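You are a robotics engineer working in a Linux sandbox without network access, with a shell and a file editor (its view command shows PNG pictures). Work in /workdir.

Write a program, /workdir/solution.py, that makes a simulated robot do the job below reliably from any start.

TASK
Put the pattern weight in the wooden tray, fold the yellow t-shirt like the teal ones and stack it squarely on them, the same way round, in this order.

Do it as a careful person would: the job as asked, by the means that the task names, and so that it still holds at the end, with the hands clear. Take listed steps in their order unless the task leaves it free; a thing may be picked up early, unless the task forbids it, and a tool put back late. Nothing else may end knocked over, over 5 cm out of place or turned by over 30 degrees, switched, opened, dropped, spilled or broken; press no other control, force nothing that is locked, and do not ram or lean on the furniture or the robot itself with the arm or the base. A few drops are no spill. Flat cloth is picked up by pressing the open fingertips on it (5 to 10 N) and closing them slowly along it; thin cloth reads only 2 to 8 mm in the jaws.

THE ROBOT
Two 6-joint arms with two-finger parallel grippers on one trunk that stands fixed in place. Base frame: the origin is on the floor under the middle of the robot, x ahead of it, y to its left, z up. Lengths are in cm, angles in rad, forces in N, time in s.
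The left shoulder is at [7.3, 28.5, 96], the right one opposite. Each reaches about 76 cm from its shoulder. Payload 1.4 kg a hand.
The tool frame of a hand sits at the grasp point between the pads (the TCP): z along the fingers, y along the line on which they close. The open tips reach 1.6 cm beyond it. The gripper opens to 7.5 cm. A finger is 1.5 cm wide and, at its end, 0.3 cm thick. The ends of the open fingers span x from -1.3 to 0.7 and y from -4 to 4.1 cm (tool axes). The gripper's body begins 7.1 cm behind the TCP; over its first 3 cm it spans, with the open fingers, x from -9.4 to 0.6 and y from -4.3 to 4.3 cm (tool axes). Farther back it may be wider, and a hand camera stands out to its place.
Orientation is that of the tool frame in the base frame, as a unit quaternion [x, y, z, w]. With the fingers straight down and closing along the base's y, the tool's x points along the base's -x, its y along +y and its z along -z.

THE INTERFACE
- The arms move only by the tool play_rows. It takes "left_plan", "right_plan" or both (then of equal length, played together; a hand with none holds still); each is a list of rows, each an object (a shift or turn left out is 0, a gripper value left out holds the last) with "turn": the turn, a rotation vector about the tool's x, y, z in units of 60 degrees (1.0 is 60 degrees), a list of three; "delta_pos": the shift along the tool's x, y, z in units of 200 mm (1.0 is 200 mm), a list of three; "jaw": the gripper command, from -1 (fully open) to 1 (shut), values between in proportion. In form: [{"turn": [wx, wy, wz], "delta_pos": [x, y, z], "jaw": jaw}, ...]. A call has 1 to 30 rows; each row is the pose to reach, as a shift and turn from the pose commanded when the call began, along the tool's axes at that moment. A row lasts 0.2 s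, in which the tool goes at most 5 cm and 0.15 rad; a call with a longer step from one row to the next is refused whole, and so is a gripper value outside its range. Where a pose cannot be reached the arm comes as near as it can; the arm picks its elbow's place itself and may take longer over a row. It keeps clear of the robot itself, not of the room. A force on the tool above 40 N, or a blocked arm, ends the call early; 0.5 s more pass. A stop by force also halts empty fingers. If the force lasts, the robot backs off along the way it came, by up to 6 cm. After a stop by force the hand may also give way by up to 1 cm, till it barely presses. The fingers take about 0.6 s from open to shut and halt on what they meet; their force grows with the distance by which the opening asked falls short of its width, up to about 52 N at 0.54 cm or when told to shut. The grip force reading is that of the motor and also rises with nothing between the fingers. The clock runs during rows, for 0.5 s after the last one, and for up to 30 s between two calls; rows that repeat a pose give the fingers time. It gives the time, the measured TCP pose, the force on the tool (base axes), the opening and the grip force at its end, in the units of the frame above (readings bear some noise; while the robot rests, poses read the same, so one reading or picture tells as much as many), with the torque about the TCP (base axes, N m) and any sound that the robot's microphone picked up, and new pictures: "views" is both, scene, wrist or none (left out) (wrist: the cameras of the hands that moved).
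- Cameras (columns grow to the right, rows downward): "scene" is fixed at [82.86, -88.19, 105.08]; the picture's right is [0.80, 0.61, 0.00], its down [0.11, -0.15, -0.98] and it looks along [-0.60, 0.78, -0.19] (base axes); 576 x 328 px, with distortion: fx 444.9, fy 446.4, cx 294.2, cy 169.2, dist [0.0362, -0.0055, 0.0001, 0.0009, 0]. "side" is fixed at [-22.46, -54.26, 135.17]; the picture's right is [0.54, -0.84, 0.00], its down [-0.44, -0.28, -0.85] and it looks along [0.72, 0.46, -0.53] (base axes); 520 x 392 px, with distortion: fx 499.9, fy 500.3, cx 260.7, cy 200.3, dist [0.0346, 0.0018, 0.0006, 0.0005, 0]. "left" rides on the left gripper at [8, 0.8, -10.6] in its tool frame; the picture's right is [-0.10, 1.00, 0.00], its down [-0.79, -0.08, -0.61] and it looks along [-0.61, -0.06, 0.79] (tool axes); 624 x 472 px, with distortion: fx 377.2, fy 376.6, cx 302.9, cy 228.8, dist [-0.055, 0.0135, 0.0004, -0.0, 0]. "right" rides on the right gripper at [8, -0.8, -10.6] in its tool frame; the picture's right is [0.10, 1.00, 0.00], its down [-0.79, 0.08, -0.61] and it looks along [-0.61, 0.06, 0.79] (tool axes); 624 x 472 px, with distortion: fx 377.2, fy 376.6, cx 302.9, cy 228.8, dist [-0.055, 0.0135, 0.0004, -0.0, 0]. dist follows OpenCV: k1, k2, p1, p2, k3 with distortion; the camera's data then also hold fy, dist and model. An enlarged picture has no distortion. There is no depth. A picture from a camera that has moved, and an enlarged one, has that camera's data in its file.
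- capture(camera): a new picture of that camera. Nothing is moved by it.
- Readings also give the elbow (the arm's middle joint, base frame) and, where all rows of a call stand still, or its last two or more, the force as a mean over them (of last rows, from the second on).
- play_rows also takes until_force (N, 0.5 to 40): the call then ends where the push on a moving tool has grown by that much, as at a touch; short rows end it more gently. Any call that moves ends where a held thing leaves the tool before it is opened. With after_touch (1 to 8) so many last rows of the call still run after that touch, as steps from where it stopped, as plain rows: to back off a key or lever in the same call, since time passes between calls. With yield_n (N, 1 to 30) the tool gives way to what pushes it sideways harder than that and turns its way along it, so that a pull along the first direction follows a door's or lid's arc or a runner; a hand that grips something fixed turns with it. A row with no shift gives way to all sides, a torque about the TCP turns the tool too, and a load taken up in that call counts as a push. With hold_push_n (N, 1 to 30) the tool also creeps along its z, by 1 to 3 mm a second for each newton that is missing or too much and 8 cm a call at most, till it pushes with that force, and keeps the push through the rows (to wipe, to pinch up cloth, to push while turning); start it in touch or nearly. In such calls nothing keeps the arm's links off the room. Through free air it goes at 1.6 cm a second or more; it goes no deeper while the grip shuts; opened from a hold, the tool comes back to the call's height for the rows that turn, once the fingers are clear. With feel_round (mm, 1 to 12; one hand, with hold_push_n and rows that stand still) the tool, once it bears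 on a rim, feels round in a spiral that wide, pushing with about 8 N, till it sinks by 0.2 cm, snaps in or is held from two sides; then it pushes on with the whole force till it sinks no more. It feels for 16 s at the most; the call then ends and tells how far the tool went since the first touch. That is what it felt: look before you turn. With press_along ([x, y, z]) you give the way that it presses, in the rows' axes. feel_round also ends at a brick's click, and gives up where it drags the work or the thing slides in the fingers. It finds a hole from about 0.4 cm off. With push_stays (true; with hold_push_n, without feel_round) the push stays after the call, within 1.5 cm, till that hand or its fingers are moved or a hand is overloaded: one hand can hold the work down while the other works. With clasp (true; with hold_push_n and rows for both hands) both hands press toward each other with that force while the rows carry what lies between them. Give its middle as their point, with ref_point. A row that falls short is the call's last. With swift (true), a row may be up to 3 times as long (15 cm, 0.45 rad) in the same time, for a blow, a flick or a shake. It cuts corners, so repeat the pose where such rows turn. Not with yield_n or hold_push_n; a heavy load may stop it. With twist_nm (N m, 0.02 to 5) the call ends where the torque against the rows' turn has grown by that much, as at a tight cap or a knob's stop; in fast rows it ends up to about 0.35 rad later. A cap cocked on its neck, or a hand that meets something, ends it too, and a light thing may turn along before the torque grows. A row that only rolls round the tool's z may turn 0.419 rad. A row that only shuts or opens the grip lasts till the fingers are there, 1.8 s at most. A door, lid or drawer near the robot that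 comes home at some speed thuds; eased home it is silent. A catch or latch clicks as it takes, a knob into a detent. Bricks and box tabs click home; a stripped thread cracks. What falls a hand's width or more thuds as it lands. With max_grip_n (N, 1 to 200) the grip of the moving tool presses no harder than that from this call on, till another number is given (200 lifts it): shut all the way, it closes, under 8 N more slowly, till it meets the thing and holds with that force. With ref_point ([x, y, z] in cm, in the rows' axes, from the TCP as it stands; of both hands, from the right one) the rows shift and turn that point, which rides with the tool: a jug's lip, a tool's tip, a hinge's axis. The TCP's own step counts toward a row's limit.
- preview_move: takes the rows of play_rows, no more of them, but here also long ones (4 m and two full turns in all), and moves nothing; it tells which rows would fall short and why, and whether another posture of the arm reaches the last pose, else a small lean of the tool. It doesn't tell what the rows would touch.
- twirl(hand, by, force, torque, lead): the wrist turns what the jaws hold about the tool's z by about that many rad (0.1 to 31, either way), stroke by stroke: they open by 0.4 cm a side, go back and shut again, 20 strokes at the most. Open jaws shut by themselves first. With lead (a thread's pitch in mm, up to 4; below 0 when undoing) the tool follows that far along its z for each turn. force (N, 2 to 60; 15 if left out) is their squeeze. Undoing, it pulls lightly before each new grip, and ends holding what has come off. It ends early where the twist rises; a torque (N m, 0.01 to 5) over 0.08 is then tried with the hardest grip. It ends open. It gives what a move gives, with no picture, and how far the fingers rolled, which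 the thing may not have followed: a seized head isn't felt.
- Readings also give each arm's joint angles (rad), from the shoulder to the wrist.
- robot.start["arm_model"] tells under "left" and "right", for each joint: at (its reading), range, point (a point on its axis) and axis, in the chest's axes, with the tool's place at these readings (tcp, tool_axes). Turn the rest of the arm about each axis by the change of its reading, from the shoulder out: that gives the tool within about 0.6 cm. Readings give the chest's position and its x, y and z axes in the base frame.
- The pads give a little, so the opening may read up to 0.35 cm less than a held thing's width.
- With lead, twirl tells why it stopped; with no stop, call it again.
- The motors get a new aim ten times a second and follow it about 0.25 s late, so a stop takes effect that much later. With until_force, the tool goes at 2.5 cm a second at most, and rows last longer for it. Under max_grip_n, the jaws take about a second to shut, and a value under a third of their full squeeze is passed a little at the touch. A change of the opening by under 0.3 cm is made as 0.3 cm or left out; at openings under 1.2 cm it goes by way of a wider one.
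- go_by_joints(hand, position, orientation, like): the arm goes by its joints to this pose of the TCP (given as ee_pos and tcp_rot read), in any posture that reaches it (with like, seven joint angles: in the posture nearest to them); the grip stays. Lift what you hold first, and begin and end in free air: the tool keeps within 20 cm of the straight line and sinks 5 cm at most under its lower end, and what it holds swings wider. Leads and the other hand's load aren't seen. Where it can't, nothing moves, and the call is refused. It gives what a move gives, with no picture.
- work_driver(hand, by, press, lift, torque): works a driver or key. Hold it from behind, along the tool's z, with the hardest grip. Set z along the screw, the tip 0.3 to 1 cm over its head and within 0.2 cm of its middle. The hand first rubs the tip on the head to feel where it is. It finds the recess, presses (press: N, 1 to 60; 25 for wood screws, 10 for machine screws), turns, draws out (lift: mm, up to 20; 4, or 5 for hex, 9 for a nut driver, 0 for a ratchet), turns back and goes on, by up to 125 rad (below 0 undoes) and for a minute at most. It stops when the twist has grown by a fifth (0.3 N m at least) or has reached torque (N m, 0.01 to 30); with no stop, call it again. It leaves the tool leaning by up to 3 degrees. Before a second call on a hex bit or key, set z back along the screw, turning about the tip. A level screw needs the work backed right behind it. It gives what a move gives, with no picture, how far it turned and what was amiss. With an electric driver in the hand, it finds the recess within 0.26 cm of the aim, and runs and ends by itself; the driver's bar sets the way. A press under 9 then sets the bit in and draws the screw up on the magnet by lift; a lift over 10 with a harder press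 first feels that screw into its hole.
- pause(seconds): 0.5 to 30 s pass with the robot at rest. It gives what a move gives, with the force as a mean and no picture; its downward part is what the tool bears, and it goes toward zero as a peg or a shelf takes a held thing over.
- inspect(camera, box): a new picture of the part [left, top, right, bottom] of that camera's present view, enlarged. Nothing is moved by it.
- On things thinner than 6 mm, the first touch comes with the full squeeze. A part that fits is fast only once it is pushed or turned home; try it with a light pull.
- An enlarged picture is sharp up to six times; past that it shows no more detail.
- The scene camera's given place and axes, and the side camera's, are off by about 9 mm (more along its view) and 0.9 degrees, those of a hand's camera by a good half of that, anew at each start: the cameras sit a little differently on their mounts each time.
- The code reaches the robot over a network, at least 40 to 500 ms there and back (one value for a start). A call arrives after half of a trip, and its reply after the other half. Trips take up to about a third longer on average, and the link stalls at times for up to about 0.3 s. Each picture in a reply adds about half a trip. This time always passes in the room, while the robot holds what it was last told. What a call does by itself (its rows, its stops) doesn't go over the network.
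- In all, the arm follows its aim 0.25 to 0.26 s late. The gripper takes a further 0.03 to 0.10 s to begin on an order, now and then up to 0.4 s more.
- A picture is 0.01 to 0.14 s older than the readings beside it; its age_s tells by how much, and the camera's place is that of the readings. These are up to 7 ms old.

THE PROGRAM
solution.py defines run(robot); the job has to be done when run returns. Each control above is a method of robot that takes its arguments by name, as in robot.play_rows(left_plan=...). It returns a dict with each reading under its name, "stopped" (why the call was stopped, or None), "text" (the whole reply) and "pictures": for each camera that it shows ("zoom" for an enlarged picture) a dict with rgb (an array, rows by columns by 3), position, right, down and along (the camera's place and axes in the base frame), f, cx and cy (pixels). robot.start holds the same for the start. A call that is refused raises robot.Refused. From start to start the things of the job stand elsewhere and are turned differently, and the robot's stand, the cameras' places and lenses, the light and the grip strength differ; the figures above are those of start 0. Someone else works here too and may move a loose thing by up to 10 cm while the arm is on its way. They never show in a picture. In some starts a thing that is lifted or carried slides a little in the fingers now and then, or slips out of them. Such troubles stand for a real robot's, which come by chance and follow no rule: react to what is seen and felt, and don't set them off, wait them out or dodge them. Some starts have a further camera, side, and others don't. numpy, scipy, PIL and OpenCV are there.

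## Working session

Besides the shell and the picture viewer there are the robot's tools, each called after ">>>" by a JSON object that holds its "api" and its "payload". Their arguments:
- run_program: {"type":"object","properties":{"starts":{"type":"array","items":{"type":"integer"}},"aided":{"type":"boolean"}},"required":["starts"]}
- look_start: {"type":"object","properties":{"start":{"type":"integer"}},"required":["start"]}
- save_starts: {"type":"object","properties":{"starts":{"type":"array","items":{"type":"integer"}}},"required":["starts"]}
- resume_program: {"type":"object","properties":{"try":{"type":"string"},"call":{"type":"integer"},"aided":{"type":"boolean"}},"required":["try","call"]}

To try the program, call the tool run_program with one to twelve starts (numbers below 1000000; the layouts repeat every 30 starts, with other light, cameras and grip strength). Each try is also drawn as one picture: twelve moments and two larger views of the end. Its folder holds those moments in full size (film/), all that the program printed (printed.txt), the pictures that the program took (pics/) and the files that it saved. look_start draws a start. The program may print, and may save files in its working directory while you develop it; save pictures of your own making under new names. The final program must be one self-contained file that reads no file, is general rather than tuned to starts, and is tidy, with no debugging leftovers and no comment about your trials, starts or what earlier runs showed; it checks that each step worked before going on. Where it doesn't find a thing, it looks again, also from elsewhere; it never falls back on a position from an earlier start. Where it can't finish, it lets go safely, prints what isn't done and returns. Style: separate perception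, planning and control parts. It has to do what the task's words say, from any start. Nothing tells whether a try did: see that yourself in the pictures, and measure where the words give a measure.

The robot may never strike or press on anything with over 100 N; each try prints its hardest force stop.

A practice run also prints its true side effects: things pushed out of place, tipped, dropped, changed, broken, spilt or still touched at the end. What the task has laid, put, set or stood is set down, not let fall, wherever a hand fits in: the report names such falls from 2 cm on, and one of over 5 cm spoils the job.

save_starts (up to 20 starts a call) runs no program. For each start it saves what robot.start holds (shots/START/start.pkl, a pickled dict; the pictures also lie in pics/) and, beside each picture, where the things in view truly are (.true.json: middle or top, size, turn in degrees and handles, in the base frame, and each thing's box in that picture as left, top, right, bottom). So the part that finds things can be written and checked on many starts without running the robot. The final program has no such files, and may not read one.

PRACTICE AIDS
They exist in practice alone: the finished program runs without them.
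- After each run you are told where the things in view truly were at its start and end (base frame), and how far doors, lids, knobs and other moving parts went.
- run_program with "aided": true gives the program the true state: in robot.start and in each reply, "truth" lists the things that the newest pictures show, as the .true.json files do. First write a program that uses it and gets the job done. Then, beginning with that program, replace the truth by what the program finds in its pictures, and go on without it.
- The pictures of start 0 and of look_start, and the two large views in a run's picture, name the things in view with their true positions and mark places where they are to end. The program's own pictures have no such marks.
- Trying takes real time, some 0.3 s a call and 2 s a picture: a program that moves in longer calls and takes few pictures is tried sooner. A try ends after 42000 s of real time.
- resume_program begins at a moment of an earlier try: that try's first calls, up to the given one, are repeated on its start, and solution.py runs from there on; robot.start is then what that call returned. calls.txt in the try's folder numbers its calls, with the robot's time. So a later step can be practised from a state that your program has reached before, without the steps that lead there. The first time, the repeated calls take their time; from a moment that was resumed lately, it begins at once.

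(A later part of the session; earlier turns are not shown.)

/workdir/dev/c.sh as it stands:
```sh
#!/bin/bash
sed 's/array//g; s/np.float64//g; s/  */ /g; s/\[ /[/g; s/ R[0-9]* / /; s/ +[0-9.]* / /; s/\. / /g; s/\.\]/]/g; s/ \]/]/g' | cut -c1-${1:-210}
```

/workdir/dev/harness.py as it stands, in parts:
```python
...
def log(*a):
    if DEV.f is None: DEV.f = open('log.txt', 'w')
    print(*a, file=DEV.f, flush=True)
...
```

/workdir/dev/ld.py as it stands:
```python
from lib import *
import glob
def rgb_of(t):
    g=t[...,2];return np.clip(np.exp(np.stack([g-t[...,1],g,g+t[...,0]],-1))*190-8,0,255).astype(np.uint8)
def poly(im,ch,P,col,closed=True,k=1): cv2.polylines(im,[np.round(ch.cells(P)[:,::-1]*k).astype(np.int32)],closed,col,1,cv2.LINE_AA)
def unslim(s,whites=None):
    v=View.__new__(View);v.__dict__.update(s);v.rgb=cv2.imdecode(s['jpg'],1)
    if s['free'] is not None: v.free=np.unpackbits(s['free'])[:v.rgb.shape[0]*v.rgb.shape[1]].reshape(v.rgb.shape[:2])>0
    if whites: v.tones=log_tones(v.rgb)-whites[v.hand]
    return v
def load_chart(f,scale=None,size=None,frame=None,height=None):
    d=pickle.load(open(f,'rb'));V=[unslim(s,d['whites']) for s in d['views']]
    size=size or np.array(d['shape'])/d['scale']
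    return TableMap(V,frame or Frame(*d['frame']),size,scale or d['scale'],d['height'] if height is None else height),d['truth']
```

>>> {"api": "run_program", "payload": {"starts": [1,2,8,15,20,22,24,27,28,29,14,10], "aided": true}}

```text
start 1: the program ran to its end; ended at 1714 s after 634 calls; force stops 1, the hardest at 40 N; side effects: none; picture: runs/036_start1/film.png
truly, at the start (base frame, cm): pattern weight middle [47.6, -24.8, 75.8], turned -86.0 degrees; wooden tray top [45.0, 17.5, 74.5], turned 90.0 degrees; yellow t-shirt middle [48.0, -8.1, 76.4], its own corners (two of the hem, then the upper outer ends) [[45.7, -6.5, 74.2], [40.4, -3.3, 74.3], [42.2, -1.9, 74.4], [54.6, -10.9, 74.1]], the middle of its top edge [45.3, 3.6, 74.2], 27% lying open; wooden tray middle [45.0, 17.5, 75.1], turned -90.0 degrees
truly, at the end (base frame, cm): pattern weight middle [44.5, 18.0, 76.3], turned -12.0 degrees; wooden tray top [45.0, 17.5, 74.5], turned 90.0 degrees; yellow t-shirt middle [57.3, -57.8, 79.3], its own corners (two of the hem, then the upper outer ends) [[68.3, -52.1, 79.1], [65.8, -64.4, 78.9], [61.2, -58.2, 78.7], [56.8, -54.4, 78.6]], the middle of its top edge [65.4, -61.1, 79.2], 30% lying open; wooden tray middle [45.0, 17.5, 75.1], turned -90.0 degrees
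real 6293

start 2: the program ran to its end; ended at 1363 s after 465 calls; force stops 0; side effects: none; picture: runs/036_start2/film.png
truly, at the start (base frame, cm): pattern weight middle [36.9, -20.4, 75.8], turned 16.0 degrees; wooden tray top [45.0, 17.5, 74.5], turned 90.0 degrees; yellow t-shirt middle [53.7, -11.4, 76.4], its own corners (two of the hem, then the upper outer ends) [[51.8, -9.3, 74.2], [47.2, -5.2, 74.3], [49.3, -4.1, 74.4], [59.6, -15.5, 74.1]], the middle of its top edge [53.4, 0.6, 74.2], 26% lying open; wooden tray middle [45.0, 17.5, 75.1], turned -90.0 degrees; folded teal t-shirt middle [41.6, -48.9, 77.0], turned -71.0 degrees; folded teal t-shirt middle [41.9, -47.9, 75.0], turned -73.0 degrees
truly, at the end (base frame, cm): pattern weight middle [43.8, 17.8, 76.3], turned 56.0 degrees; wooden tray top [45.0, 17.5, 74.5], turned 90.0 degrees; yellow t-shirt middle [39.4, -48.1, 79.2], its own corners (two of the hem, then the upper outer ends) [[47.0, -39.2, 77.5], [52.1, -54.4, 79.0], [36.3, -51.0, 78.5], [42.1, -49.0, 79.6]], the middle of its top edge [48.7, -45.7, 78.8], 32% lying open; folded teal t-shirt middle [39.4, -48.6, 77.0], turned -75.0 degrees; folded teal t-shirt middle [39.6, -47.8, 75.0], turned -76.0 degrees; wooden tray middle [45.0, 17.5, 75.1], turned -90.0 degrees
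real 5468

start 8: the program ran to its end; ended at 1181 s after 448 calls; force stops 0; side effects: none; picture: runs/036_start8/film.png
truly, at the start (base frame, cm): pattern weight middle [53.2, -32.5, 75.8], turned -72.0 degrees; wooden tray top [45.0, 12.5, 74.5], turned 90.0 degrees; yellow t-shirt middle [41.2, -18.2, 76.4], its own corners (two of the hem, then the upper outer ends) [[39.5, -16.0, 74.2], [35.3, -11.4, 74.3], [37.4, -10.6, 74.4], [46.7, -22.8, 74.1]], the middle of its top edge [42.0, -6.2, 74.2], 26% lying open; wooden tray middle [45.0, 12.5, 75.1], turned -90.0 degrees; folded teal t-shirt middle [55.9, -57.2, 77.0], turned -96.0 degrees; folded teal t-shirt middle [56.4, -56.7, 75.0], turned -99.0 degrees
truly, at the end (base frame, cm): pattern weight middle [43.8, 11.1, 76.3], turned -23.0 degrees; wooden tray top [44.4, 12.6, 74.5], turned 89.0 degrees; yellow t-shirt middle [53.2, -54.7, 79.7], its own corners (two of the hem, then the upper outer ends) [[61.4, -48.5, 79.4], [58.1, -64.7, 78.6], [52.5, -55.8, 78.5], [50.5, -50.3, 80.8]], the middle of its top edge [61.7, -54.0, 78.9], 25% lying open; wooden tray middle [44.4, 12.6, 75.1], turned -91.0 degrees; folded teal t-shirt middle [54.4, -55.6, 77.0], turned -90.0 degrees; folded teal t-shirt middle [54.9, -53.8, 75.0], turned -87.0 degrees
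real 4696

start 15: the program ran to its end; ended at 1210 s after 462 calls; force stops 0; side effects: none; picture: runs/036_start15/film.png
truly, at the start (base frame, cm): pattern weight middle [37.9, -25.5, 75.8], turned 90.0 degrees; wooden tray top [45.0, 22.5, 74.5], turned 90.0 degrees; yellow t-shirt middle [41.9, -11.3, 76.4], its own corners (two of the hem, then the upper outer ends) [[40.0, -9.3, 74.2], [35.3, -5.3, 74.3], [37.3, -4.2, 74.4], [47.9, -15.2, 74.1]], the middle of its top edge [41.4, 0.7, 74.2], 27% lying open; wooden tray middle [45.0, 22.5, 75.1], turned -90.0 degrees; folded teal t-shirt middle [46.2, -53.2, 77.0], turned -60.0 degrees; folded teal t-shirt middle [46.2, -52.5, 75.0], turned -62.0 degrees
truly, at the end (base frame, cm): pattern weight middle [44.1, 22.3, 76.3], turned 173.0 degrees; wooden tray top [45.0, 22.5, 74.5], turned 90.0 degrees; yellow t-shirt middle [46.5, -7.9, 74.8], its own corners (two of the hem, then the upper outer ends) [[23.9, -13.4, 75.1], [35.4, 8.8, 74.9], [65.6, 2.4, 74.7], [41.3, -20.7, 74.1]], the middle of its top edge [60.4, -13.9, 74.2], 71% lying open; wooden tray middle [45.0, 22.5, 75.1], turned -90.0 degrees; folded teal t-shirt middle [46.2, -52.5, 75.0], turned -62.0 degrees; folded teal t-shirt middle [46.2, -53.2, 77.0], turned -60.0 degrees; beeswax middle [79.0, 27.0, 75.1], turned 90.0 degrees
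                 ~~~~~~~~~~~~~~~~~^^
  File "solution.py", line 1873, in run
    raise Unfinished('the yellow t-shirt would not lie flat')
<run_path>.Unfinished: the yellow t-shirt would not lie flat

real 4761

start 20: the program ran to its end; ended at 1514 s after 603 calls; force stops 2, the hardest at 48 N; side effects: none; picture: runs/036_start20/film.png
truly, at the start (base frame, cm): pattern weight middle [38.7, -33.4, 75.8], turned -123.0 degrees; wooden tray top [35.0, 17.5, 74.5], turned 90.0 degrees; yellow t-shirt middle [39.4, -9.4, 76.4], its own corners (two of the hem, then the upper outer ends) [[38.2, -6.9, 74.2], [35.0, -1.5, 74.3], [37.3, -1.1, 74.4], [43.8, -15.0, 74.1]], the middle of its top edge [42.7, 2.2, 74.2], 26% lying open; wooden tray middle [35.0, 17.5, 75.1], turned -90.0 degrees; folded teal t-shirt middle [42.0, -55.5, 77.0], turned -101.0 degrees; folded teal t-shirt middle [42.5, -55.1, 75.0], turned -103.0 degrees
truly, at the end (base frame, cm): pattern weight middle [31.9, 21.4, 76.3], turned -48.0 degrees; wooden tray top [32.9, 21.2, 74.5], turned 102.0 degrees; yellow t-shirt middle [62.5, -1.4, 75.5], its own corners (two of the hem, then the upper outer ends) [[72.8, 5.7, 74.8], [74.2, -7.9, 75.4], [58.9, -4.7, 75.2], [59.5, 2.3, 76.2]], the middle of its top edge [70.7, -0.8, 75.6], 30% lying open; wooden tray middle [32.9, 21.2, 75.1], turned -78.0 degrees; folded teal t-shirt middle [43.0, -54.3, 77.0], turned -106.0 degrees; folded teal t-shirt middle [42.9, -54.5, 75.0], turned -106.0 degrees
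real 5482

start 22: the program ran to its end; ended at 1450 s after 556 calls; force stops 0; side effects: none; picture: runs/036_start22/film.png
truly, at the start (base frame, cm): pattern weight middle [57.6, -27.9, 75.8], turned -123.0 degrees; wooden tray top [45.0, 17.5, 74.5], turned 90.0 degrees; yellow t-shirt middle [49.3, -9.4, 76.4], its own corners (two of the hem, then the upper outer ends) [[46.8, -8.1, 74.2], [41.2, -5.5, 74.3], [42.8, -3.9, 74.4], [56.2, -11.5, 74.1]], the middle of its top edge [45.4, 1.9, 74.2], 26% lying open; folded teal t-shirt middle [48.8, -56.2, 77.0], turned -51.0 degrees; folded teal t-shirt middle [48.7, -56.0, 75.0], turned -54.0 degrees; wooden tray middle [45.0, 17.5, 75.1], turned -90.0 degrees
truly, at the end (base frame, cm): pattern weight middle [44.1, 16.4, 76.3], turned -73.0 degrees; wooden tray top [45.0, 17.5, 74.5], turned 90.0 degrees; yellow t-shirt middle [47.7, -55.3, 79.4], its own corners (two of the hem, then the upper outer ends) [[53.2, -44.8, 78.5], [58.8, -56.4, 79.5], [51.8, -63.1, 79.7], [44.1, -53.4, 79.5]], the middle of its top edge [55.4, -50.1, 78.8], 28% lying open; wooden tray middle [45.0, 17.5, 75.1], turned -90.0 degrees; folded teal t-shirt middle [48.6, -55.0, 77.0], turned -51.0 degrees; folded teal t-shirt middle [49.0, -56.0, 75.0], turned -50.0 degrees
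real 6063

start 24: the program ran to its end; ended at 1682 s after 616 calls; force stops 0; side effects: none; picture: runs/036_start24/film.png
truly, at the start (base frame, cm): pattern weight middle [42.3, -24.1, 75.8], turned -41.0 degrees; wooden tray top [40.0, 22.5, 74.5], turned 90.0 degrees; yellow t-shirt middle [43.2, -4.5, 76.4], its own corners (two of the hem, then the upper outer ends) [[40.9, -2.8, 74.2], [35.6, 0.3, 74.3], [37.4, 1.8, 74.4], [49.8, -7.4, 74.1]], the middle of its top edge [40.6, 7.2, 74.2], 26% lying open; wooden tray middle [40.0, 22.5, 75.1], turned -90.0 degrees; folded teal t-shirt middle [45.9, -51.3, 77.0], turned -67.0 degrees; folded teal t-shirt middle [46.2, -50.2, 75.0], turned -70.0 degrees
truly, at the end (base frame, cm): pattern weight middle [39.4, 22.6, 76.3], turned 34.0 degrees; wooden tray top [40.0, 22.5, 74.5], turned 90.0 degrees; yellow t-shirt middle [61.2, -4.9, 75.7], its own corners (two of the hem, then the upper outer ends) [[70.9, 0.6, 76.0], [72.1, -7.1, 75.8], [57.7, -9.6, 77.4], [60.9, -3.6, 75.7]], the middle of its top edge [69.4, -2.2, 76.8], 25% lying open; wooden tray middle [40.0, 22.5, 75.1], turned -90.0 degrees; folded teal t-shirt middle [44.2, -48.3, 75.0], turned -75.0 degrees; folded teal t-shirt middle [47.2, -55.7, 77.0], turned -47.0 degrees
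real 5947

start 27: the program ran to its end; ended at 1199 s after 470 calls; force stops 0; side effects: none; picture: runs/036_start27/film.png
truly, at the start (base frame, cm): pattern weight middle [41.7, -13.5, 75.8], turned -58.0 degrees; wooden tray top [55.0, 37.5, 74.5], turned 90.0 degrees; yellow t-shirt middle [59.3, 6.5, 76.4], its own corners (two of the hem, then the upper outer ends) [[57.7, 8.8, 74.2], [53.8, 13.6, 74.3], [56.0, 14.3, 74.4], [64.5, 1.5, 74.1]], the middle of its top edge [60.9, 18.4, 74.2], 26% lying open; wooden tray middle [55.0, 37.5, 75.1], turned -90.0 degrees; folded teal t-shirt middle [56.9, -31.7, 77.0], turned -115.0 degrees; folded teal t-shirt middle [57.2, -31.6, 75.0], turned -118.0 degrees
truly, at the end (base frame, cm): pattern weight middle [54.2, 37.7, 76.3], turned 1.0 degrees; wooden tray top [55.0, 37.5, 74.5], turned 90.0 degrees; yellow t-shirt middle [78.2, -10.7, 76.5], its own corners (two of the hem, then the upper outer ends) [[80.3, 2.4, 74.2], [82.9, -19.3, 74.2], [82.9, -0.8, 74.9], [82.9, -17.2, 75.3]], the middle of its top edge [74.9, -6.6, 75.6], 24% lying open; folded teal t-shirt middle [56.9, -31.7, 77.0], turned -115.0 degrees; folded teal t-shirt middle [57.2, -31.6, 75.0], turned -118.0 degrees; wooden tray middle [55.0, 37.5, 75.1], turned -90.0 degrees
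                 ~~~~~~~~~~~~~~~~~^^
  File "solution.py", line 1873, in run
    raise Unfinished('the yellow t-shirt would not lie flat')
<run_path>.Unfinished: the yellow t-shirt would not lie flat

real 5058

start 28: the program ran to its end; ended at 1124 s after 411 calls; force stops 0; side effects: none; picture: runs/036_start28/film.png
truly, at the start (base frame, cm): pattern weight middle [56.6, -38.8, 75.8], turned -131.0 degrees; wooden tray top [50.0, 12.5, 74.5], turned 90.0 degrees; yellow t-shirt middle [56.9, -11.8, 76.4], its own corners (two of the hem, then the upper outer ends) [[55.0, -9.8, 74.2], [50.3, -5.7, 74.3], [52.3, -4.6, 74.4], [62.9, -15.7, 74.1]], the middle of its top edge [56.4, 0.2, 74.2], 26% lying open; wooden tray middle [50.0, 12.5, 75.1], turned -90.0 degrees; folded teal t-shirt middle [47.8, -57.6, 77.0], turned -78.0 degrees; folded teal t-shirt middle [48.2, -56.7, 75.0], turned -81.0 degrees
truly, at the end (base frame, cm): pattern weight middle [49.4, 11.8, 76.3], turned -75.0 degrees; wooden tray top [50.0, 12.5, 74.5], turned 90.0 degrees; yellow t-shirt middle [46.5, -58.8, 79.4], its own corners (two of the hem, then the upper outer ends) [[52.8, -50.8, 78.5], [55.4, -62.8, 78.8], [47.6, -56.9, 80.4], [47.9, -56.3, 78.7]], the middle of its top edge [56.4, -56.3, 78.2], 28% lying open; folded teal t-shirt middle [47.4, -57.8, 77.0], turned -74.0 degrees; wooden tray middle [50.0, 12.5, 75.1], turned -90.0 degrees; folded teal t-shirt middle [47.8, -57.2, 75.0], turned -76.0 degrees
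real 4944

start 29: the program ran to its end; ended at 1849 s after 672 calls; force stops 0; side effects: ct tray tipped; ct weight on the floor; ct tee on the floor; ct tray was pushed out of place; ct tray was dropped, not set down; picture: runs/036_start29/film.png
truly, at the start (base frame, cm): pattern weight middle [54.9, -30.9, 75.8], turned -31.0 degrees; wooden tray top [50.0, 17.5, 74.5], turned 90.0 degrees; yellow t-shirt middle [60.3, -8.5, 76.4], its own corners (two of the hem, then the upper outer ends) [[57.9, -7.0, 74.2], [52.5, -4.1, 74.3], [54.2, -2.6, 74.4], [67.0, -11.1, 74.1]], the middle of its top edge [57.1, 3.1, 74.2], 26% lying open; folded teal t-shirt middle [43.7, -55.6, 77.0], turned -78.0 degrees; folded teal t-shirt middle [44.1, -54.6, 75.0], turned -80.0 degrees; wooden tray middle [50.0, 17.5, 75.1], turned -90.0 degrees
truly, at the end (base frame, cm): pattern weight middle [25.9, -11.6, 1.8], turned 20.0 degrees; yellow t-shirt middle [13.1, -17.2, 5.9], its own corners (two of the hem, then the upper outer ends) [[3.8, -21.7, 5.2], [14.4, -7.3, 4.7], [6.1, -15.5, 8.5], [23.7, -19.6, 1.2]], the middle of its top edge [9.3, -20.4, 7.6], 22% lying open; folded teal t-shirt middle [43.7, -55.6, 77.0], turned -78.0 degrees; folded teal t-shirt middle [44.1, -54.6, 75.0], turned -80.0 degrees
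^^^^^^^^^^^^^^^^^^^^^^^^^^^^^^^^^^^^^^^^^^^^^^^
  File "solution.py", line 1706, in see
    raise Unfinished(f'{name} is lost from sight')
<run_path>.Unfinished: the yellow t-shirt is lost from sight

real 7768

start 14: the program ran to its end; ended at 1227 s after 504 calls; force stops 0; side effects: none; picture: runs/036_start14/film.png
truly, at the start (base frame, cm): pattern weight middle [52.7, -23.7, 75.8], turned 32.0 degrees; wooden tray top [50.0, 22.5, 74.5], turned 90.0 degrees; yellow t-shirt middle [49.8, -4.9, 76.4], its own corners (two of the hem, then the upper outer ends) [[48.6, -2.4, 74.2], [45.3, 2.9, 74.3], [47.5, 3.3, 74.4], [54.4, -10.4, 74.1]], the middle of its top edge [52.9, 6.7, 74.2], 26% lying open; wooden tray middle [50.0, 22.5, 75.1], turned -90.0 degrees; folded teal t-shirt middle [49.0, -45.0, 77.0], turned -61.0 degrees; folded teal t-shirt middle [49.1, -44.3, 75.0], turned -63.0 degrees
truly, at the end (base frame, cm): pattern weight middle [49.8, 22.3, 76.3], turned 103.0 degrees; wooden tray top [50.0, 22.5, 74.5], turned 90.0 degrees; yellow t-shirt middle [46.7, -45.7, 79.5], its own corners (two of the hem, then the upper outer ends) [[54.2, -36.7, 78.6], [58.1, -46.5, 79.1], [43.8, -49.5, 79.3], [40.0, -40.7, 79.9]], the middle of its top edge [54.6, -43.6, 78.6], 27% lying open; folded teal t-shirt middle [47.2, -45.3, 77.0], turned -61.0 degrees; wooden tray middle [50.0, 22.5, 75.1], turned -90.0 degrees; folded teal t-shirt middle [47.9, -44.6, 75.0], turned -65.0 degrees
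real 5092

start 10: the program ran to its end; ended at 1440 s after 530 calls; force stops 0; side effects: none; picture: runs/036_start10/film.png
truly, at the start (base frame, cm): pattern weight middle [37.5, -26.8, 75.8], turned -6.0 degrees; wooden tray top [35.0, 27.5, 74.5], turned 90.0 degrees; yellow t-shirt middle [40.2, -7.5, 76.4], its own corners (two of the hem, then the upper outer ends) [[39.0, -5.0, 74.2], [36.1, 0.4, 74.3], [38.3, 0.8, 74.4], [44.4, -13.3, 74.1]], the middle of its top edge [43.8, 3.9, 74.2], 26% lying open; wooden tray middle [35.0, 27.5, 75.1], turned -90.0 degrees; folded teal t-shirt middle [37.8, -44.9, 77.0], turned -73.0 degrees; folded teal t-shirt middle [38.1, -43.8, 75.0], turned -76.0 degrees
truly, at the end (base frame, cm): pattern weight middle [34.3, 27.5, 76.3], turned 78.0 degrees; wooden tray top [35.0, 27.5, 74.5], turned 90.0 degrees; yellow t-shirt middle [35.6, -45.1, 79.2], its own corners (two of the hem, then the upper outer ends) [[43.9, -34.0, 78.9], [48.7, -50.0, 77.7], [32.7, -46.4, 78.8], [34.3, -44.0, 79.4]], the middle of its top edge [43.4, -43.0, 78.7], 32% lying open; folded teal t-shirt middle [36.2, -44.7, 77.0], turned -75.0 degrees; wooden tray middle [35.0, 27.5, 75.1], turned -90.0 degrees; folded teal t-shirt middle [36.4, -44.0, 75.0], turned -76.0 degrees
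real 5875
```

```bash
cd /workdir/dev; cat > dg.py <<'E'
# compact story per start
import sys,glob,re
run=sys.argv[1]
for d in ([f'../runs/{run}_start{k}' for k in sys.argv[2:]] or sorted(glob.glob(f'../runs/{run}_start*'),key=lambda s:int(s.split('start')[1]))):
    s='';n=0;ch=0;p=0;turns=0
    for l in open(d+'/log.txt'):
        w=l.split(' ')[0];v=re.findall(r'-?\d+\.?\d*',l)
        if w=='CHART': ch=int(l[8:10])
        if w=='LIE': n+=1;continue
        if w=='PLAN': p+=1;continue
        if w in('MARK','BLOCKED','FLAWS','PACKET','END','Traceback'):
            if n: s+=f' L{n}';n=0
            if p: s+=f' P{p}';p=0
        if w=='MARK': s+=f' F@{ch}';turns=0
        if w=='TURN':
            turns+=1
            if turns>2: s+=' T%s(%d,%s)'%(v[0],float(v[1]),v[2])
        if w=='SWEEP': s+=' s%d'%float(v[0])
        if w=='FLAWS': s+=' <%d: %sx%s q%s j%s n%s y%s>'%(ch,v[0],v[1],v[4],v[5],v[6][3:],v[8])
        if w=='STACK': s+=' S%s'%v[0]
        if w=='BLOCKED': s+=' !%s/%s@%d'%(re.search(r'left the tool|left a hand|out of reach|force|not caught|meet|room|pushed|$',l)[0].replace(' ','_'),prev,ch)
        if w=='Traceback': s+=' EXC'
        if w.isdigit():
            c=l.split(' ')[4].split('/')
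        if w=='PINCH' or w=='PLAN': pass
        prev={'PINCH':locals().get('prev'),'LOOK':'spr','TURN':'turn','SWEEP':'sweep','PROFILE':'roll','PACKET':'draw','PILE':'push'}.get(w,locals().get('prev'))
    print(d.split('start')[1]+':',s)
E
python3 dg.py 036
```

```text
1:  !not_caught/spr@2 L3 F@10 T1(2,13.6) s4 <14: 18.7x17.5 q0.61 j0.33 n41 y-1.2> !force/spr@16 L4 F@30 s4 <33: 19.3x17.7 q0.35 j0.62 n45 y-2.> P5 <34: 18.4x19.8 q0.46 j0.46 n59 y-1.5> S0.75 P6 <35: 18.2x19.6 q0.46 j0.38 n60 y-1.5> S0.52
2:  L9 F@20 s4 s4 s11 <25: 18.6x19.6 q0.30 j0.23 n53 y-0.3> P5 <26: 18.3x19.9 q0.34 j0.24 n48 y0.5> S0.79 P4 <27: 18.7x19.5 q0.26 j0.23 n48 y0.8> S0.44
8:  L2 F@6 T1(4,13.3) s4 s4 s11 !not_caught/roll@11 L3 F@18 T-1(4,12.6) s4 s4 <23: 18.x17. q0.58 j0.70 n31 y1.> P4 <24: 18.1x17.7 q0.79 j0.85 n77 y1.7> S0.38 P6 <25: 17.7x17.2 q0.58 j0.79 n53 y1.5> S0.42
10:  L1 F@4 s4 s4 <8: 19.x18.4 q0.29 j0.22 n62 y-1.> L2 F@15 T1(5,13.9) s4 <19: 18.4x16.6 q0.46 j0.55 n59 y-1.5> L2 F@27 s4 <30: 18.2x19.5 q0.39 j0.24 n54 y-1.> P7 <31: 18.7x20. q0.33 j0.35 n53 y-0.2> S0.67 P5 <32: 19.x19.9 q0.37 j0.32 n57 y0.2> S0.56
14:  L3 F@8 s4 s4 <12: 17.9x17.4 q0.31 j0.59 n46 y0.> L3 F@24 s4 <27: 18.2x16.4 q0.21 j0.27 n36 y0.> P5 <28: 18.4x16.7 q0.23 j0.32 n55 y-0.7> S0.49 P5 <29: 18.3x16.5 q0.17 j0.20 n63 y-1.5> S0.29
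15:  L1 !/spr@4 L1 F@7 s4 <10: 18.2x18.3 q0.22 j0.35 n51 y0.3> L4 !out_of_reach/spr@23 !out_of_reach/spr@24 !out_of_reach/spr@25 !out_of_reach/spr@26 !out_of_reach/spr@27 !out_of_reach/spr@28 !out_of_reach/spr@29 !out_of_reach/spr@30 !out_of_reach/spr@31 !out_of_reach/spr@32 !out_of_reach/spr@33 !out_of_reach/spr@34 EXC
20:  !left_the_tool/spr@0 L2 F@6 s4 T1(29,10.4) s4 s11 !force/roll@11 L5 F@24 s4 s4 <28: 19.4x18.3 q0.55 j0.52 n54 y-1.> P4 !force/push@28 P3 !not_caught/draw@28 <29: 17.3x16.4 q0.36 j0.32 n29 y-1.5> S11.42 P7
22:  L1 F@4 T1(30,10.3) T1(3,12.5) s4 <9: 17.8x18.5 q0.55 j0.59 n20 y2.2> L3 F@17 s4 <20: 18.7x20.6 q0.57 j0.76 n67 y1.5> L3 F@29 s4 <32: 18.9x17.9 q0.35 j0.36 n58 y1.3> P7 <33: 18.3x18.1 q0.41 j0.29 n71 y1.> S0.19 P6 <34: 18.2x18.5 q0.45 j0.33 n69 y0.7> S0.50
24:  L3 F@8 s4 s4 s11 <13: 18.x17.5 q0.33 j0.60 n50 y1.> L3 F@21 T1(3,13.3) !not_caught/roll@23 L2 F@28 <30: 18.3x16.2 q0.35 j0.44 n38 y0.3> P6 !not_caught/draw@30 <31: 17.4x15. q0.52 j0.50 n36 y0.7> S10.56 P9
27:  L2 !out_of_reach/spr@12 L1 F@15 s4 <18: 18.4x17.2 q0.38 j0.44 n56 y0.7> !out_of_reach/spr@22 !out_of_reach/spr@23 !out_of_reach/spr@26 !out_of_reach/spr@27 !out_of_reach/spr@27 !/spr@27 !out_of_reach/spr@28 !out_of_reach/spr@29 !out_of_reach/spr@30 !out_of_reach/spr@31 !out_of_reach/spr@32 !out_of_reach/spr@33 !out_of_reach/spr@34 !out_of_reach/spr@35 !out_of_reach/spr@36 !out_of_reach/spr@37 !out_of_reach/spr@38 !out_of_reach/spr@39 !out_of_reach/spr@40 !out_of_reach/spr@41 !out_of_reach/spr@42 !out_of_reach/spr@43 !out_of_reach/spr@44 !out_of_reach/spr@45 !out_of_reach/spr@46 !out_of_reach/spr@47 EXC
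28:  L3 F@8 s4 s4 s11 <13: 17.8x18.5 q0.44 j0.28 n32 y-2.> L3 F@21 <23: 19.x17.8 q0.40 j0.45 n40 y-0.8> P4 <24: 19.x17.9 q0.39 j0.49 n74 y1.2> S0.45 P5 <25: 19.1x18. q0.40 j0.45 n70 y1.2> S0.19
29:  !out_of_reach/spr@1 L3 F@10 T1(3,12.9) T-1(1,13.1) s4 s11 <16: 18.1x15.8 q0.79 j0.70 n49 y1.2> !not_caught/spr@17 L2 F@24 T1(6,13.) !left_the_tool/turn@25 !out_of_reach/spr@26 L3 F@33 T1(4,12.9) T-1(4,13.8) s4 s4 s11 !left_a_hand/roll@39 EXC
```

```bash
cd /workdir/dev; ls ../runs/036_start29/ch*.png | tail -1; python3 mh.py 036 170 9 27:18,19,20,21,22,23,24,25,26 29:39,40,41,42,43,44,45,46,47 15:10,11,12,13,19,20,21,22,23 2>&1 | tail -1; grep -h "^BLOCKED" ../runs/036_start{15,27}/log.txt | sort | uniq -c | cut -c1-140
```

```text
../runs/036_start29/ch40_run.png
IndexError: list index out of range
      1 BLOCKED [[35.0, -1.0, 74.0], [65.0, 3.0, 74.0]] is out of reach follow/track/binit
      1 BLOCKED [[45.0, -18.0, 73.0], [62.0, -7.0, 73.0]] is out of reach follow/track/binit
      7 BLOCKED [[45.0, -18.0, 74.0], [62.0, -8.0, 74.0]] is out of reach follow/track/binit
      2 BLOCKED [[45.0, -19.0, 74.0], [62.0, -8.0, 74.0]] is out of reach follow/track/binit
      1 BLOCKED [[46.0, -18.0, 74.0], [62.0, -8.0, 74.0]] is out of reach follow/track/binit
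      1 BLOCKED [[47.0, -18.0, 73.0], [63.0, -6.0, 73.0]] is out of reach follow/track/binit
      1 BLOCKED [[63.0, 4.0, 73.0], [35.0, -1.0, 73.0]] is out of reach follow/track/binit
      1 BLOCKED [[63.0, 5.0, 73.0], [35.0, 1.0, 73.0]] is out of reach follow/track/binit
      1 BLOCKED [[69.0, 11.0, 73.0], [70.0, -11.0, 73.0]] is out of reach follow/track/binit
      2 BLOCKED a pose is out of reach glide/follow/binit
      1 BLOCKED stopped in row 12 (right hand): the arm was blocked; the commanded pose is now the measured one rest/travel/binit
      1 BLOCKED stopped in row 16 (left hand): the arm was blocked; the commanded pose is now the measured one glide/follow/binit
     20 BLOCKED the cloth is out of reach gather/single_pinch/binit
```

```bash
cd /workdir/dev; python3 mh.py 036 170 9 27:18,19,20,21,22,23,24,25,26 29:24,25,26,33,34,35,36,39,40 15:10,11,12,13,19,20,21,22,23 2>&1 | tail -1; grep -B6 -A12 "^BLOCKED the cloth has left" ../runs/036_start29/log.txt | grep -v "photograph" | ./c.sh 160
```

```text
PROFILE -4.0 33.0 2:10.3/3.4 6:9.0/6.7 12:7.3/9.0 18:8.5/8.8 22:9.0/8.3 26:9.6/7.6 30:9.6/6.7 33:0.4/0.5 
PINCH {'l': (([33.6, -10.5]), ([-73, 28, 0])), 'r': (([35 , -21.2]), ([107, 28, 0]))}
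613 t1677 pinch/go/travel |l [33.5 -10.2 6.8] e[-0.1 0.3 -0.2] F[-2 5 1] w3.07 |r [35 -20.9 6.8] e[-0 0.2 -0.2] F[4 1 0] w3.02 g3 
614 t1680 pinch/pinch/follow |l [34 -11.2 0.4] e[0.4 -0.7 1.4] F[-1 2 7] w2.76 |r [34.9 -20.9 0.4] e[-0.1 0.3 1.4] F[-4 -1 15] w3.01 g2 
615 t1682 pinch/pinch/follow |l [34.3 -11.5 0.5] e[0.7 -1 1.5] F[1 0 4] w0.15 |r [35.9 -20.5 0.4] e[0.9 0.7 1.4] F[0 -2 10] w0.27 g2 
616 t1686 carry/glide/follow |l [55.4 -3.8 3.3] e[-0.3 -0.1 0.3] F[-9 3 2] w0.00 |r [59.7 -13.6 2.9] e[-0.3 -0.1 -0.1] F[1 -1 2] w0.27 g3 
BLOCKED the cloth has left a hand roll_collar/carry/binit
617 t1687 put_down/glide/follow |r [59.7 -13.6 2.9] e[-0.2 -0.1 -0.1] F[1 0 1] w0.27 
618 t1689 put_down/let_go/jaws |l [55.2 -4.1 3.1] e[-0.4 -0.4 0.1] F[-9 4 0] w7.46 |r [60.2 -13.5 2.9] e[0.3 0.1 -0.1] F[-9 -2 2] w7.50 g3 
619 t1690 let_go/glide/follow |l [55.7 -4.1 15] e[0 -0.4 -0] F[0 -1 -2] w7.48 
620 t1692 let_go/glide/follow |r [59.9 -13.6 14.7] e[0 -0.1 -0.3] F[2 0 0] w7.50 
DIP 0.4
CHART ch40_run call 625
LOOK (0.28, 6.0) -46 area 338
```

View /workdir/tmp/m.png

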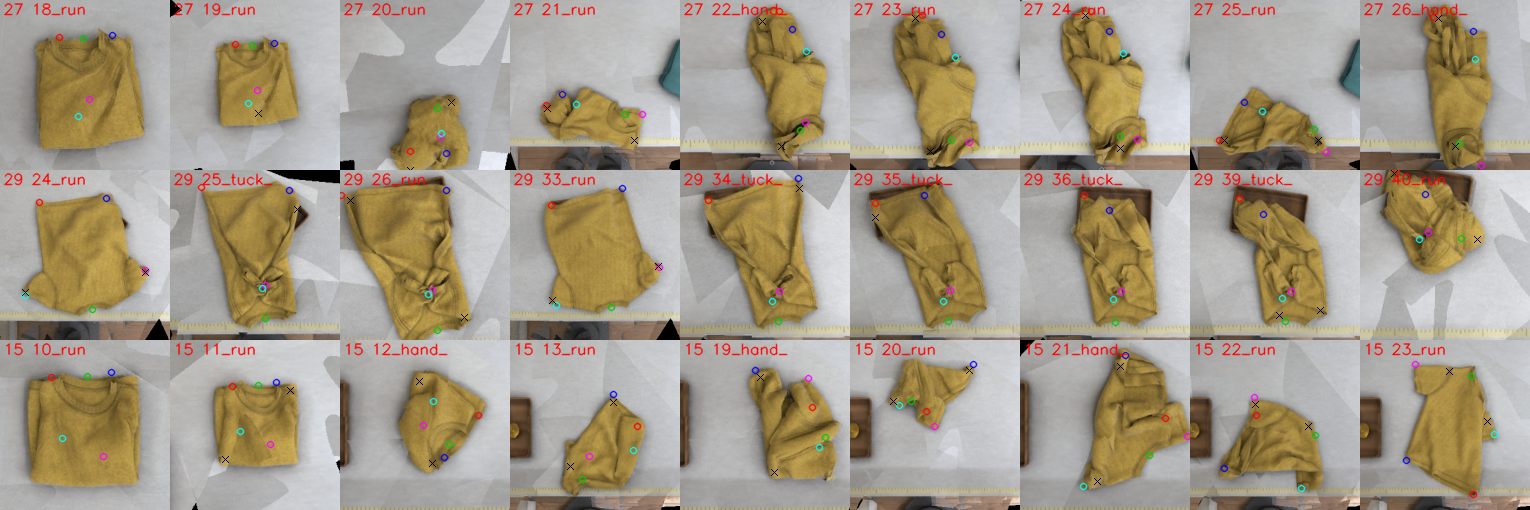

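```bash
cd /workdir/dev; python3 mh.py 036 170 9 29:17,18,19,20,21,22 27:27,28 20:11,28,29 24:23,30,31 8:11 1:2,15,16; grep -B5 -A3 "^BLOCKED.*was blocked" ../runs/036_start{27,15}/log.txt | cut -d- -f2- | grep -v "photograph" | ./c.sh 150
```

```text
BLOCKED a pose is out of reach glide/follow/binit
378 t1014 put_down/glide/follow |l [75.3 14.2 31.6] e[1 0 26.6] F[10 -3 1] w0.41 |r [75.9 -14.4 31.9] e[0.2 0.2 26.9] F[8 1 4] w0.31 g19 right hand ou
BLOCKED a pose is out of reach glide/follow/binit
379 t1015 put_down/let_go/jaws |l [75.8 14.4 33.8] e[0.5 0.3 2.3] F[7 -2 2] w7.49 |r [76.1 -14.6 26] e[0.1 0.2 -6] F[0 0 0] w7.50 g19 right hand out o
380 t1018 let_go/rest/travel |l [25.4 28.2 22.8] e[0.7 -1.6 -1.8] F[1 1 0] w7.49 |r [54.2 -50.8 23.6] e[31.2 -11.5 -1.5] F[6 -2 4] w7.50 g47 stopped i
../runs/036_start27/log.txt:BLOCKED stopped in row 12 (right hand): the arm was blocked; the commanded pose is now the measured one rest/travel/binit
381 t1020 put_down/let_go/jaws |l [25.4 28.2 22.8] e[0.1 -0.1 0] F[0 0 0] w7.49 |r [50.3 -48.8 15.6] e[-3.8 2.2 -7.9] F[6 -3 0] w7.50 g47 
382 t1022 let_go/rest/travel |l [24.7 29.8 24.2] e[-0 0 -0.5] F[-1 -1 -3] w7.49 |r [22.8 -38.9 25.7] e[-0.2 0.5 0.5] F[1 0 3] w7.50 g42 
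383 t1023 let_go/rest/anchor |l [24.7 29.9 24.2] e[0 0.1 -0.4] F[-2 -1 -2] w7.49 |r [22.9 -38.9 25.7] e[-0.1 0.4 0.5] F[2 0 2] w7.50 g42 
-
102 t258 carry/glide/follow |l [32.3 2.2 4.9] e[0.2 -0.4 -0.1] F[-1 1 -1] w0.40 |r [34.5 -16.7 5] e[0.6 0.6 0] F[1 1 -2] w0.33 g5 
103 t261 carry/glide/follow |l [72.5 5.1 37] e[0 -0.1 -1.2] F[4 -2 4] w0.37 |r [71.8 -13.6 37.3] e[-0.7 0.6 -0.9] F[-5 -1 -2] w0.33 g14 
104 t263 carry/glide/follow |l [72.9 6.4 34.2] e[0.4 -0.6 -4] F[11 -4 5] w0.37 |r [72.1 -15.6 40.3] e[-0.4 0.4 2.1] F[-8 -2 -4] w0.33 g17 
105 t264 carry/glide/follow |l [73 7.7 33.5] e[0.5 -1 -4.7] F[10 -4 4] w0.37 |r [72.2 -16.9 38.6] e[-0.3 0.8 0.4] F[1 1 -1] w0.33 g20 
106 t269 carry/glide/follow |l [49.1 3.1 7.1] e[18.8 -5.1 7.1] F[5 -3 3] w0.37 |r [31.2 -16.6 0.1] e[0.9 0.7 0.1] F[1 0 1] w0.33 g13 stopped in row 16
../runs/036_start15/log.txt:BLOCKED stopped in row 16 (left hand): the arm was blocked; the commanded pose is now the measured one glide/follow/binit
107 t270 put_down/glide/follow |l [49.1 3.1 7] e[0.1 0 2] F[0 0 0] w0.37 |r [31.2 -16.5 0.1] e[-0 -0.1 0] F[0 1 1] w0.33 g12 left hand out of reach, a
108 t271 put_down/let_go/jaws |l [49.1 3 7] e[0 0 2] F[6 -3 3] w7.50 |r [31.2 -16.5 0.1] e[-0 -0.1 0] F[0 0 0] w7.50 g12 
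109 t272 let_go/glide/follow |l [48.8 3.4 11.3] e[-0.2 0.4 -5.7] F[-1 1 -1] w7.50 left hand out of reach, approached as far as the arm can: row 2 (row
```

View /workdir/tmp/m.png

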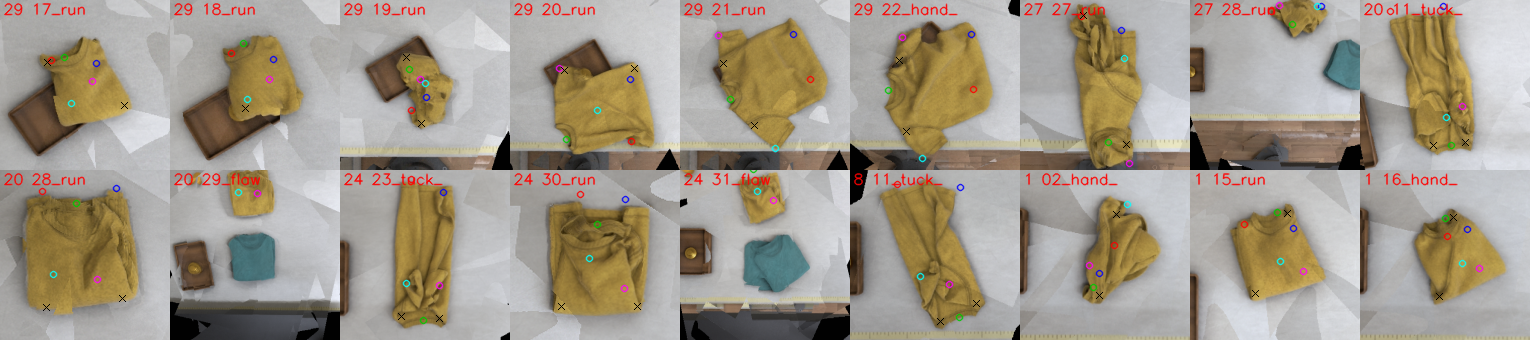

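```bash
cd /workdir/dev; grep -n "^JOINT_LOW\|^JOINT_HIGH\|^SHOULDER\|^UPPER\|^FORE\|^REST\|^ELBOW\|^WRIST\|^LINK" src/*.py | cut -c1-200; sed -n '/^def inverse/,/^def joint_margins/p' src/b_kin.py; sed -n '/^def joint_margins/,/^$/p' src/b_kin.py;  grep -E "^37[2-7] " ../runs/036_start27/log.txt | ./c.sh 270;  python3 mh.py 036 170 9 29:1,2,3,4,5,6,7,8,9
```

```text
src/b_kin.py:7:SHOULDER = {hand: np.array([6.0, 30.0 * SIDE[hand], 96.0]) for hand in HANDS}
src/b_kin.py:8:UPPER_ARM, FOREARM, WRIST = 26.4, (24.5, 6.0), 7.4
src/b_kin.py:9:WRIST_TO_TCP = np.array([4.4, 0.0, 16.63])
src/b_kin.py:11:JOINT_LOW = np.array([-2.58, -1.535, math.atan2(FOREARM[1], FOREARM[0]) + LEAST_BEND, -1.535, -1.535, -2.059])
src/b_kin.py:12:JOINT_HIGH = np.array([2.58, 2.059, 3.054, 1.535, 1.535, 2.059])
src/b_kin.py:137:LINK_SHARES = np.array([np.interp([0, 0.25, 0.5, 0.75, 1, 1.2, 1.4, 1.6, 1.8, 2, 3], range(4), joint) for joint in np.eye(4)]).T
src/f_plan.py:21:REST = {'left': mirrored('left', (0, -25, 118, 70, 0, 0)), 'right': mirrored('right', (-28, -25, 118, 70, 0, 0))}
def inverse(hand, place, axes):
    """Joint angles for a tool pose; where it is too far away, the elbow's lies beyond its limit."""
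    wrist = place - axes @ WRIST_TO_TCP - SHOULDER[hand]
    azimuth = bearing(wrist)
    hand_turn = rot_z(-azimuth) @ axes @ TOOL_AT_ZERO.T
    pitch = math.atan2(-hand_turn[2, 0], hand_turn[0, 0])
    out = math.hypot(wrist[0], wrist[1]) - 2.0 - WRIST * math.cos(pitch)
    up = wrist[2] + WRIST * math.sin(pitch)
    forearm = math.hypot(*FOREARM)
    cosine = (out * out + up * up - UPPER_ARM ** 2 - forearm ** 2) / (2 * UPPER_ARM * forearm)
    bend = math.acos(min(max(cosine, -1.0), math.cos(LEAST_BEND)))
    lift = math.atan2(out, up) - math.atan2(forearm * math.sin(bend), UPPER_ARM + forearm * math.cos(bend))
    elbow = bend + bearing(FOREARM)
    return np.array([azimuth, lift, elbow - 3 * max(cosine - math.cos(LEAST_BEND), 0), pitch - lift - elbow + math.pi / 2,
                     math.asin(min(1.0, max(-1.0, hand_turn[1, 0]))),
                     math.atan2(-hand_turn[1, 2], hand_turn[1, 1])])


def joint_margins(q):
def joint_margins(q):
    return np.minimum(q - JOINT_LOW, JOINT_HIGH - q)

372 t1002 pinch/go/travel |l [63.2 5.9 10.3] e[-0.5 0.3 0.3] F[-6 3 0] w4.00 |r [34.1 -4.4 10.1] e[-0.8 -0.2 0.1] F[-4 -3 -1] w4.00 g5 
373 t1004 pinch/pinch/follow |l [64.2 5.3 0.2] e[0.4 -0.2 1.2] F[-6 2 4] w4.00 |r [34.5 -4 0.1] e[-0.3 0.2 1.1] F[0 -1 8] w4.00 g5 
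374 t1006 pinch/pinch/follow |l [64.5 5.1 0.2] e[0.7 -0.4 1.2] F[5 -2 4] w0.43 |r [33.9 -3.6 0.1] e[-1 0.6 1.1] F[-2 2 9] w0.32 g5 
375 t1008 carry/glide/follow |l [64 5.4 4.8] e[0.2 -0.2 -0.2] F[-1 1 -2] w0.42 |r [34.5 -3.5 5] e[-0.3 0.7 -0] F[0 0 -2] w0.32 g5 
376 t1011 carry/glide/follow |l [75 14.1 38] e[-0.5 -0.9 -0.2] F[-5 1 -2] w0.41 |r [75.7 -14.5 38.1] e[0.2 0.5 -0.1] F[5 0 5] w0.31 g21 
377 t1013 carry/glide/follow |l [74.4 14.3 34.9] e[40.1 -0.1 34.9] F[-4 2 -2] w0.41 |r [75.8 -14.4 33.4] e[41.5 0.1 33.4] F[13 2 8] w0.31 g20 right hand out of reach, approached as far as the arm can: row 3 (row 3: joint 3 at its end (1 is at the shoulder); short by 3.1
```

View /workdir/tmp/m.png

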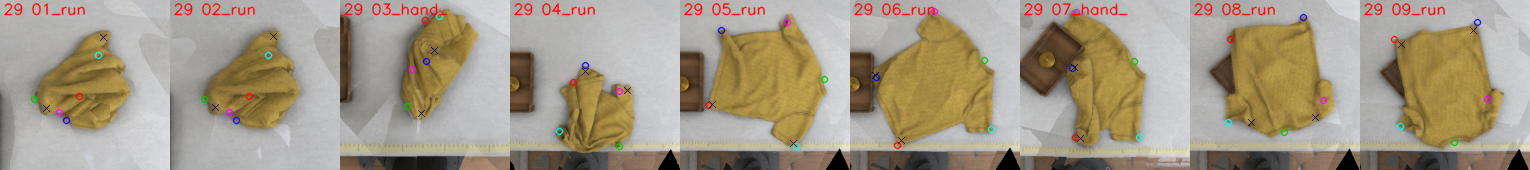

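```bash
cd /workdir/dev; grep -n "^LEAST_BEND" src/*.py; for k in 8 24 20 1; do echo "== $k"; python3 - $k <<'E'
import sys,re
L=open(f'../runs/036_start{sys.argv[1]}/log.txt').read().split('\n')
for i,l in enumerate(L):
    if l.startswith('BLOCKED a hand'):
        j=max(k for k in range(i) if L[k].startswith('PINCH'));print(re.sub(r'array|[(){}\',]| (?= )','',L[j]))
        R=[x for x in L[j:i] if 'pinch/follow' in x]
        for h in (1,2):
            print('  ',' | '.join('%s z%s F%s w%s>%s'%(' '.join(re.findall(r'-?\d+\.?\d*',b.split('|')[h])[:2]),re.findall(r'-?\d+\.?\d*',a.split('|')[h])[2],re.findall(r'-?\d+\.?\d*',a.split('|')[h])[8],re.search(r'w([\d.]+)',a.split('|')[h])[1][:3],re.search(r'w([\d.]+)',b.split('|')[h])[1]) for a,b in zip(R[::2],R[1::2])))
E
done; grep -hE "^(107|109) " ../runs/036_start15/log.txt | grep -oE "\(row.*"; grep -B3 "^BLOCKED.*force" ../runs/036_start{1,20}/log.txt | cut -d- -f2- | grep -v BLOCKED | ./c.sh 150
```

```text
src/b_kin.py:10:LEAST_BEND = 0.25
== 8
PINCH l: [ 28.2 -13.8] [-68 21 0] r: [ 33.  -23.1] [112 35 0]
   28.6 -14.5 z0.6 F8 w3.0>0.00 | 29.2 -14.3 z0.6 F8 w3.0>0.05 | 29.9 -14.5 z0.5 F8 w2.9>0.00 | 30.5 -14.6 z0.4 F6 w3.0>0.00 | 31. -14.7 z0.4 F6 w3.0>0.00
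   33.5 -22.9 z0. F13 w2.9>0.19 | 33.3 -22.4 z-0. F11 w2.9>0.22 | 33.1 -22.3 z0. F11 w3.0>0.43 | 33.1 -22.3 z-0. F12 w3.0>0.35 | 33.1 -22.2 z0. F10 w2.9>0.32
== 24
PINCH l: [28.8 2.5] [-93 41 0] r: [28.3 -7.3] [87 17 0]
   30.1 1.2 z0.2 F9 w3.0>0.00 | 28.9 2.1 z0. F13 w2.9>0.00 | 31.1 0.6 z0.1 F8 w2.9>0.00 | 30.1 1.7 z0. F17 w2.9>0.00 | 30.5 1.3 z-0.1 F17 w2.9>0.00
   28.9 -6.9 z-0.2 F15 w2.9>0.27 | 28.9 -7.1 z-0.4 F16 w2.9>0.00 | 29.5 -6.7 z-0.4 F14 w2.9>0.00 | 29.9 -6.4 z-0.4 F17 w3.0>0.00 | 30.6 -5.9 z-0.4 F13 w2.9>0.17
PINCH l: [48.7 1.2] [-90 24 0] r: [ 48.7 -11.4] [90 21 0]
   49.2 0.9 z-0. F5 w3.9>0.54 | 49.1 0.9 z-0.2 F4 w4.0>0.31 | 48. 1.2 z-0.3 F4 w4.0>0.00 | 48.9 1. z-0.2 F3 w4.0>0.00 | 49.9 0.8 z-0.3 F4 w4.0>0.20
   49.3 -11.6 z2.2 F16 w3.9>0.00 | 48.9 -11.6 z-0.5 F4 w4.0>0.00 | 49.6 -11.7 z-0.6 F6 w4.0>0.00 | 50.4 -11.5 z-0.6 F4 w4.0>0.00 | 51.2 -11.4 z-0.4 F4 w3.9>0.00
== 20
PINCH l: [47.7 3.3] [-84 21 0] r: [48.9 -9.3] [96 21 0]
   48.6 3.2 z0.2 F7 w3.9>0.49 | 48.8 3.1 z0. F6 w3.9>0.00 | 49.6 3.1 z-0.1 F6 w3.9>0.00 | 49.3 3.6 z-0.1 F7 w4.0>0.00 | 50. 3.5 z-0.1 F9 w4.0>0.00
   48.2 -9.1 z1.1 F15 w4.0>0.00 | 50.4 -8.4 z0.4 F6 w3.9>0.00 | 51. -8.5 z0.1 F6 w3.9>0.00 | 51.5 -8.5 z-0. F5 w3.9>0.00 | 52.6 -8.4 z0. F7 w3.9>0.00
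== 1
PINCH r: [35.1 -4.5] [77 37 3] l: [53.4 -7.8] [-33 26 3]
   54.4 -8.3 z0.2 F3 w4.0>0.70 | 53.9 -8. z0.2 F5 w4.0>0.49 | 54.3 -8.3 z0.3 F4 w3.9>0.47 | 54. -8.6 z0.3 F2 w3.9>0.45 | 54.1 -8.5 z0.3 F2 w3.9>0.49
   33.7 -5.3 z-0.2 F25 w4.0>0.00 | 34.7 -4.7 z-0.2 F16 w4.0>0.00 | 35.6 -5.2 z-0.2 F21 w4.0>0.00 | 36.4 -5.6 z-0.2 F18 w4.0>0.00 | 37.1 -5.7 z-0.2 F16 w4.0>0.00
(row 1: joint 4 at its end (1 is at the shoulder); short by 0.6 cm and 0.035 rad)
(row 2: joint 4 at its end (1 is at the shoulder); short by 0.9 cm and 0.0 rad)
290 t777 shift/glide/follow |l [53.1 -7.3 9.4] e[0.6 -0.1 0.4] F[0 0 -2] w4.00 |r [35.8 -3.9 10] e[0.8 0.6 1] F[0 0 -1] w4.00 g3 
291 t779 pinch/pinch/follow |l [52 -7 0.3] e[0.3 0.2 1.3] F[5 -2 10] w4.00 |r [34.9 -5.2 -0.3] e[-0.9 -0.4 0.7] F[-5 -6 16] w4.00 g4 
292 t780 pinch/pinch/follow |l [52 -7.4 0.2] e[0.2 -0.2 1.2] F[-4 2 0] w0.00 |r [35.7 -5 -0.2] e[0 -0.2 0.8] F[1 -2 2] w2.99 g3 stopped in row 2 (righ
-
219 t542 shift/glide/follow |l [29.2 -2.9 6.3] e[-0 -0.6 0.3] F[0 0 -3] w3.00 |r [30.3 -10 6.3] e[1.1 0.5 0.3] F[-1 0 -2] w3.00 g2 
220 t544 pinch/pinch/follow |l [28.1 -1.5 0] e[-1.6 1 1] F[-11 17 28] w2.92 |r [29.1 -10.6 -0.3] e[-0.6 -0.5 0.7] F[-1 -4 16] w2.96 g3 
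221 t545 pinch/pinch/follow |l [29 -1.6 0.2] e[-0.7 0.9 1.2] F[-1 1 4] w0.42 |r [29.5 -10.4 -0.1] e[-0.2 -0.3 0.9] F[0 -2 5] w0.00 g3 stopped in row 2
-
485 t1217 push/go/travel |r [41.5 -46.3 10.7] e[0.3 -0.2 -0] F[-6 4 -1] w0.00 
486 t1219 push/glide/follow |r [41.1 -46.3 1] e[-0.1 -0.1 0.3] F[-6 4 2] w0.00 
487 t1220 push/push/follow |r [41.1 -45.4 0.6] e[1.8 -12.4 -0.1] F[-5 4 1] w0.00 stopped in row 3 (right hand): the force on the tool passed its limit
```

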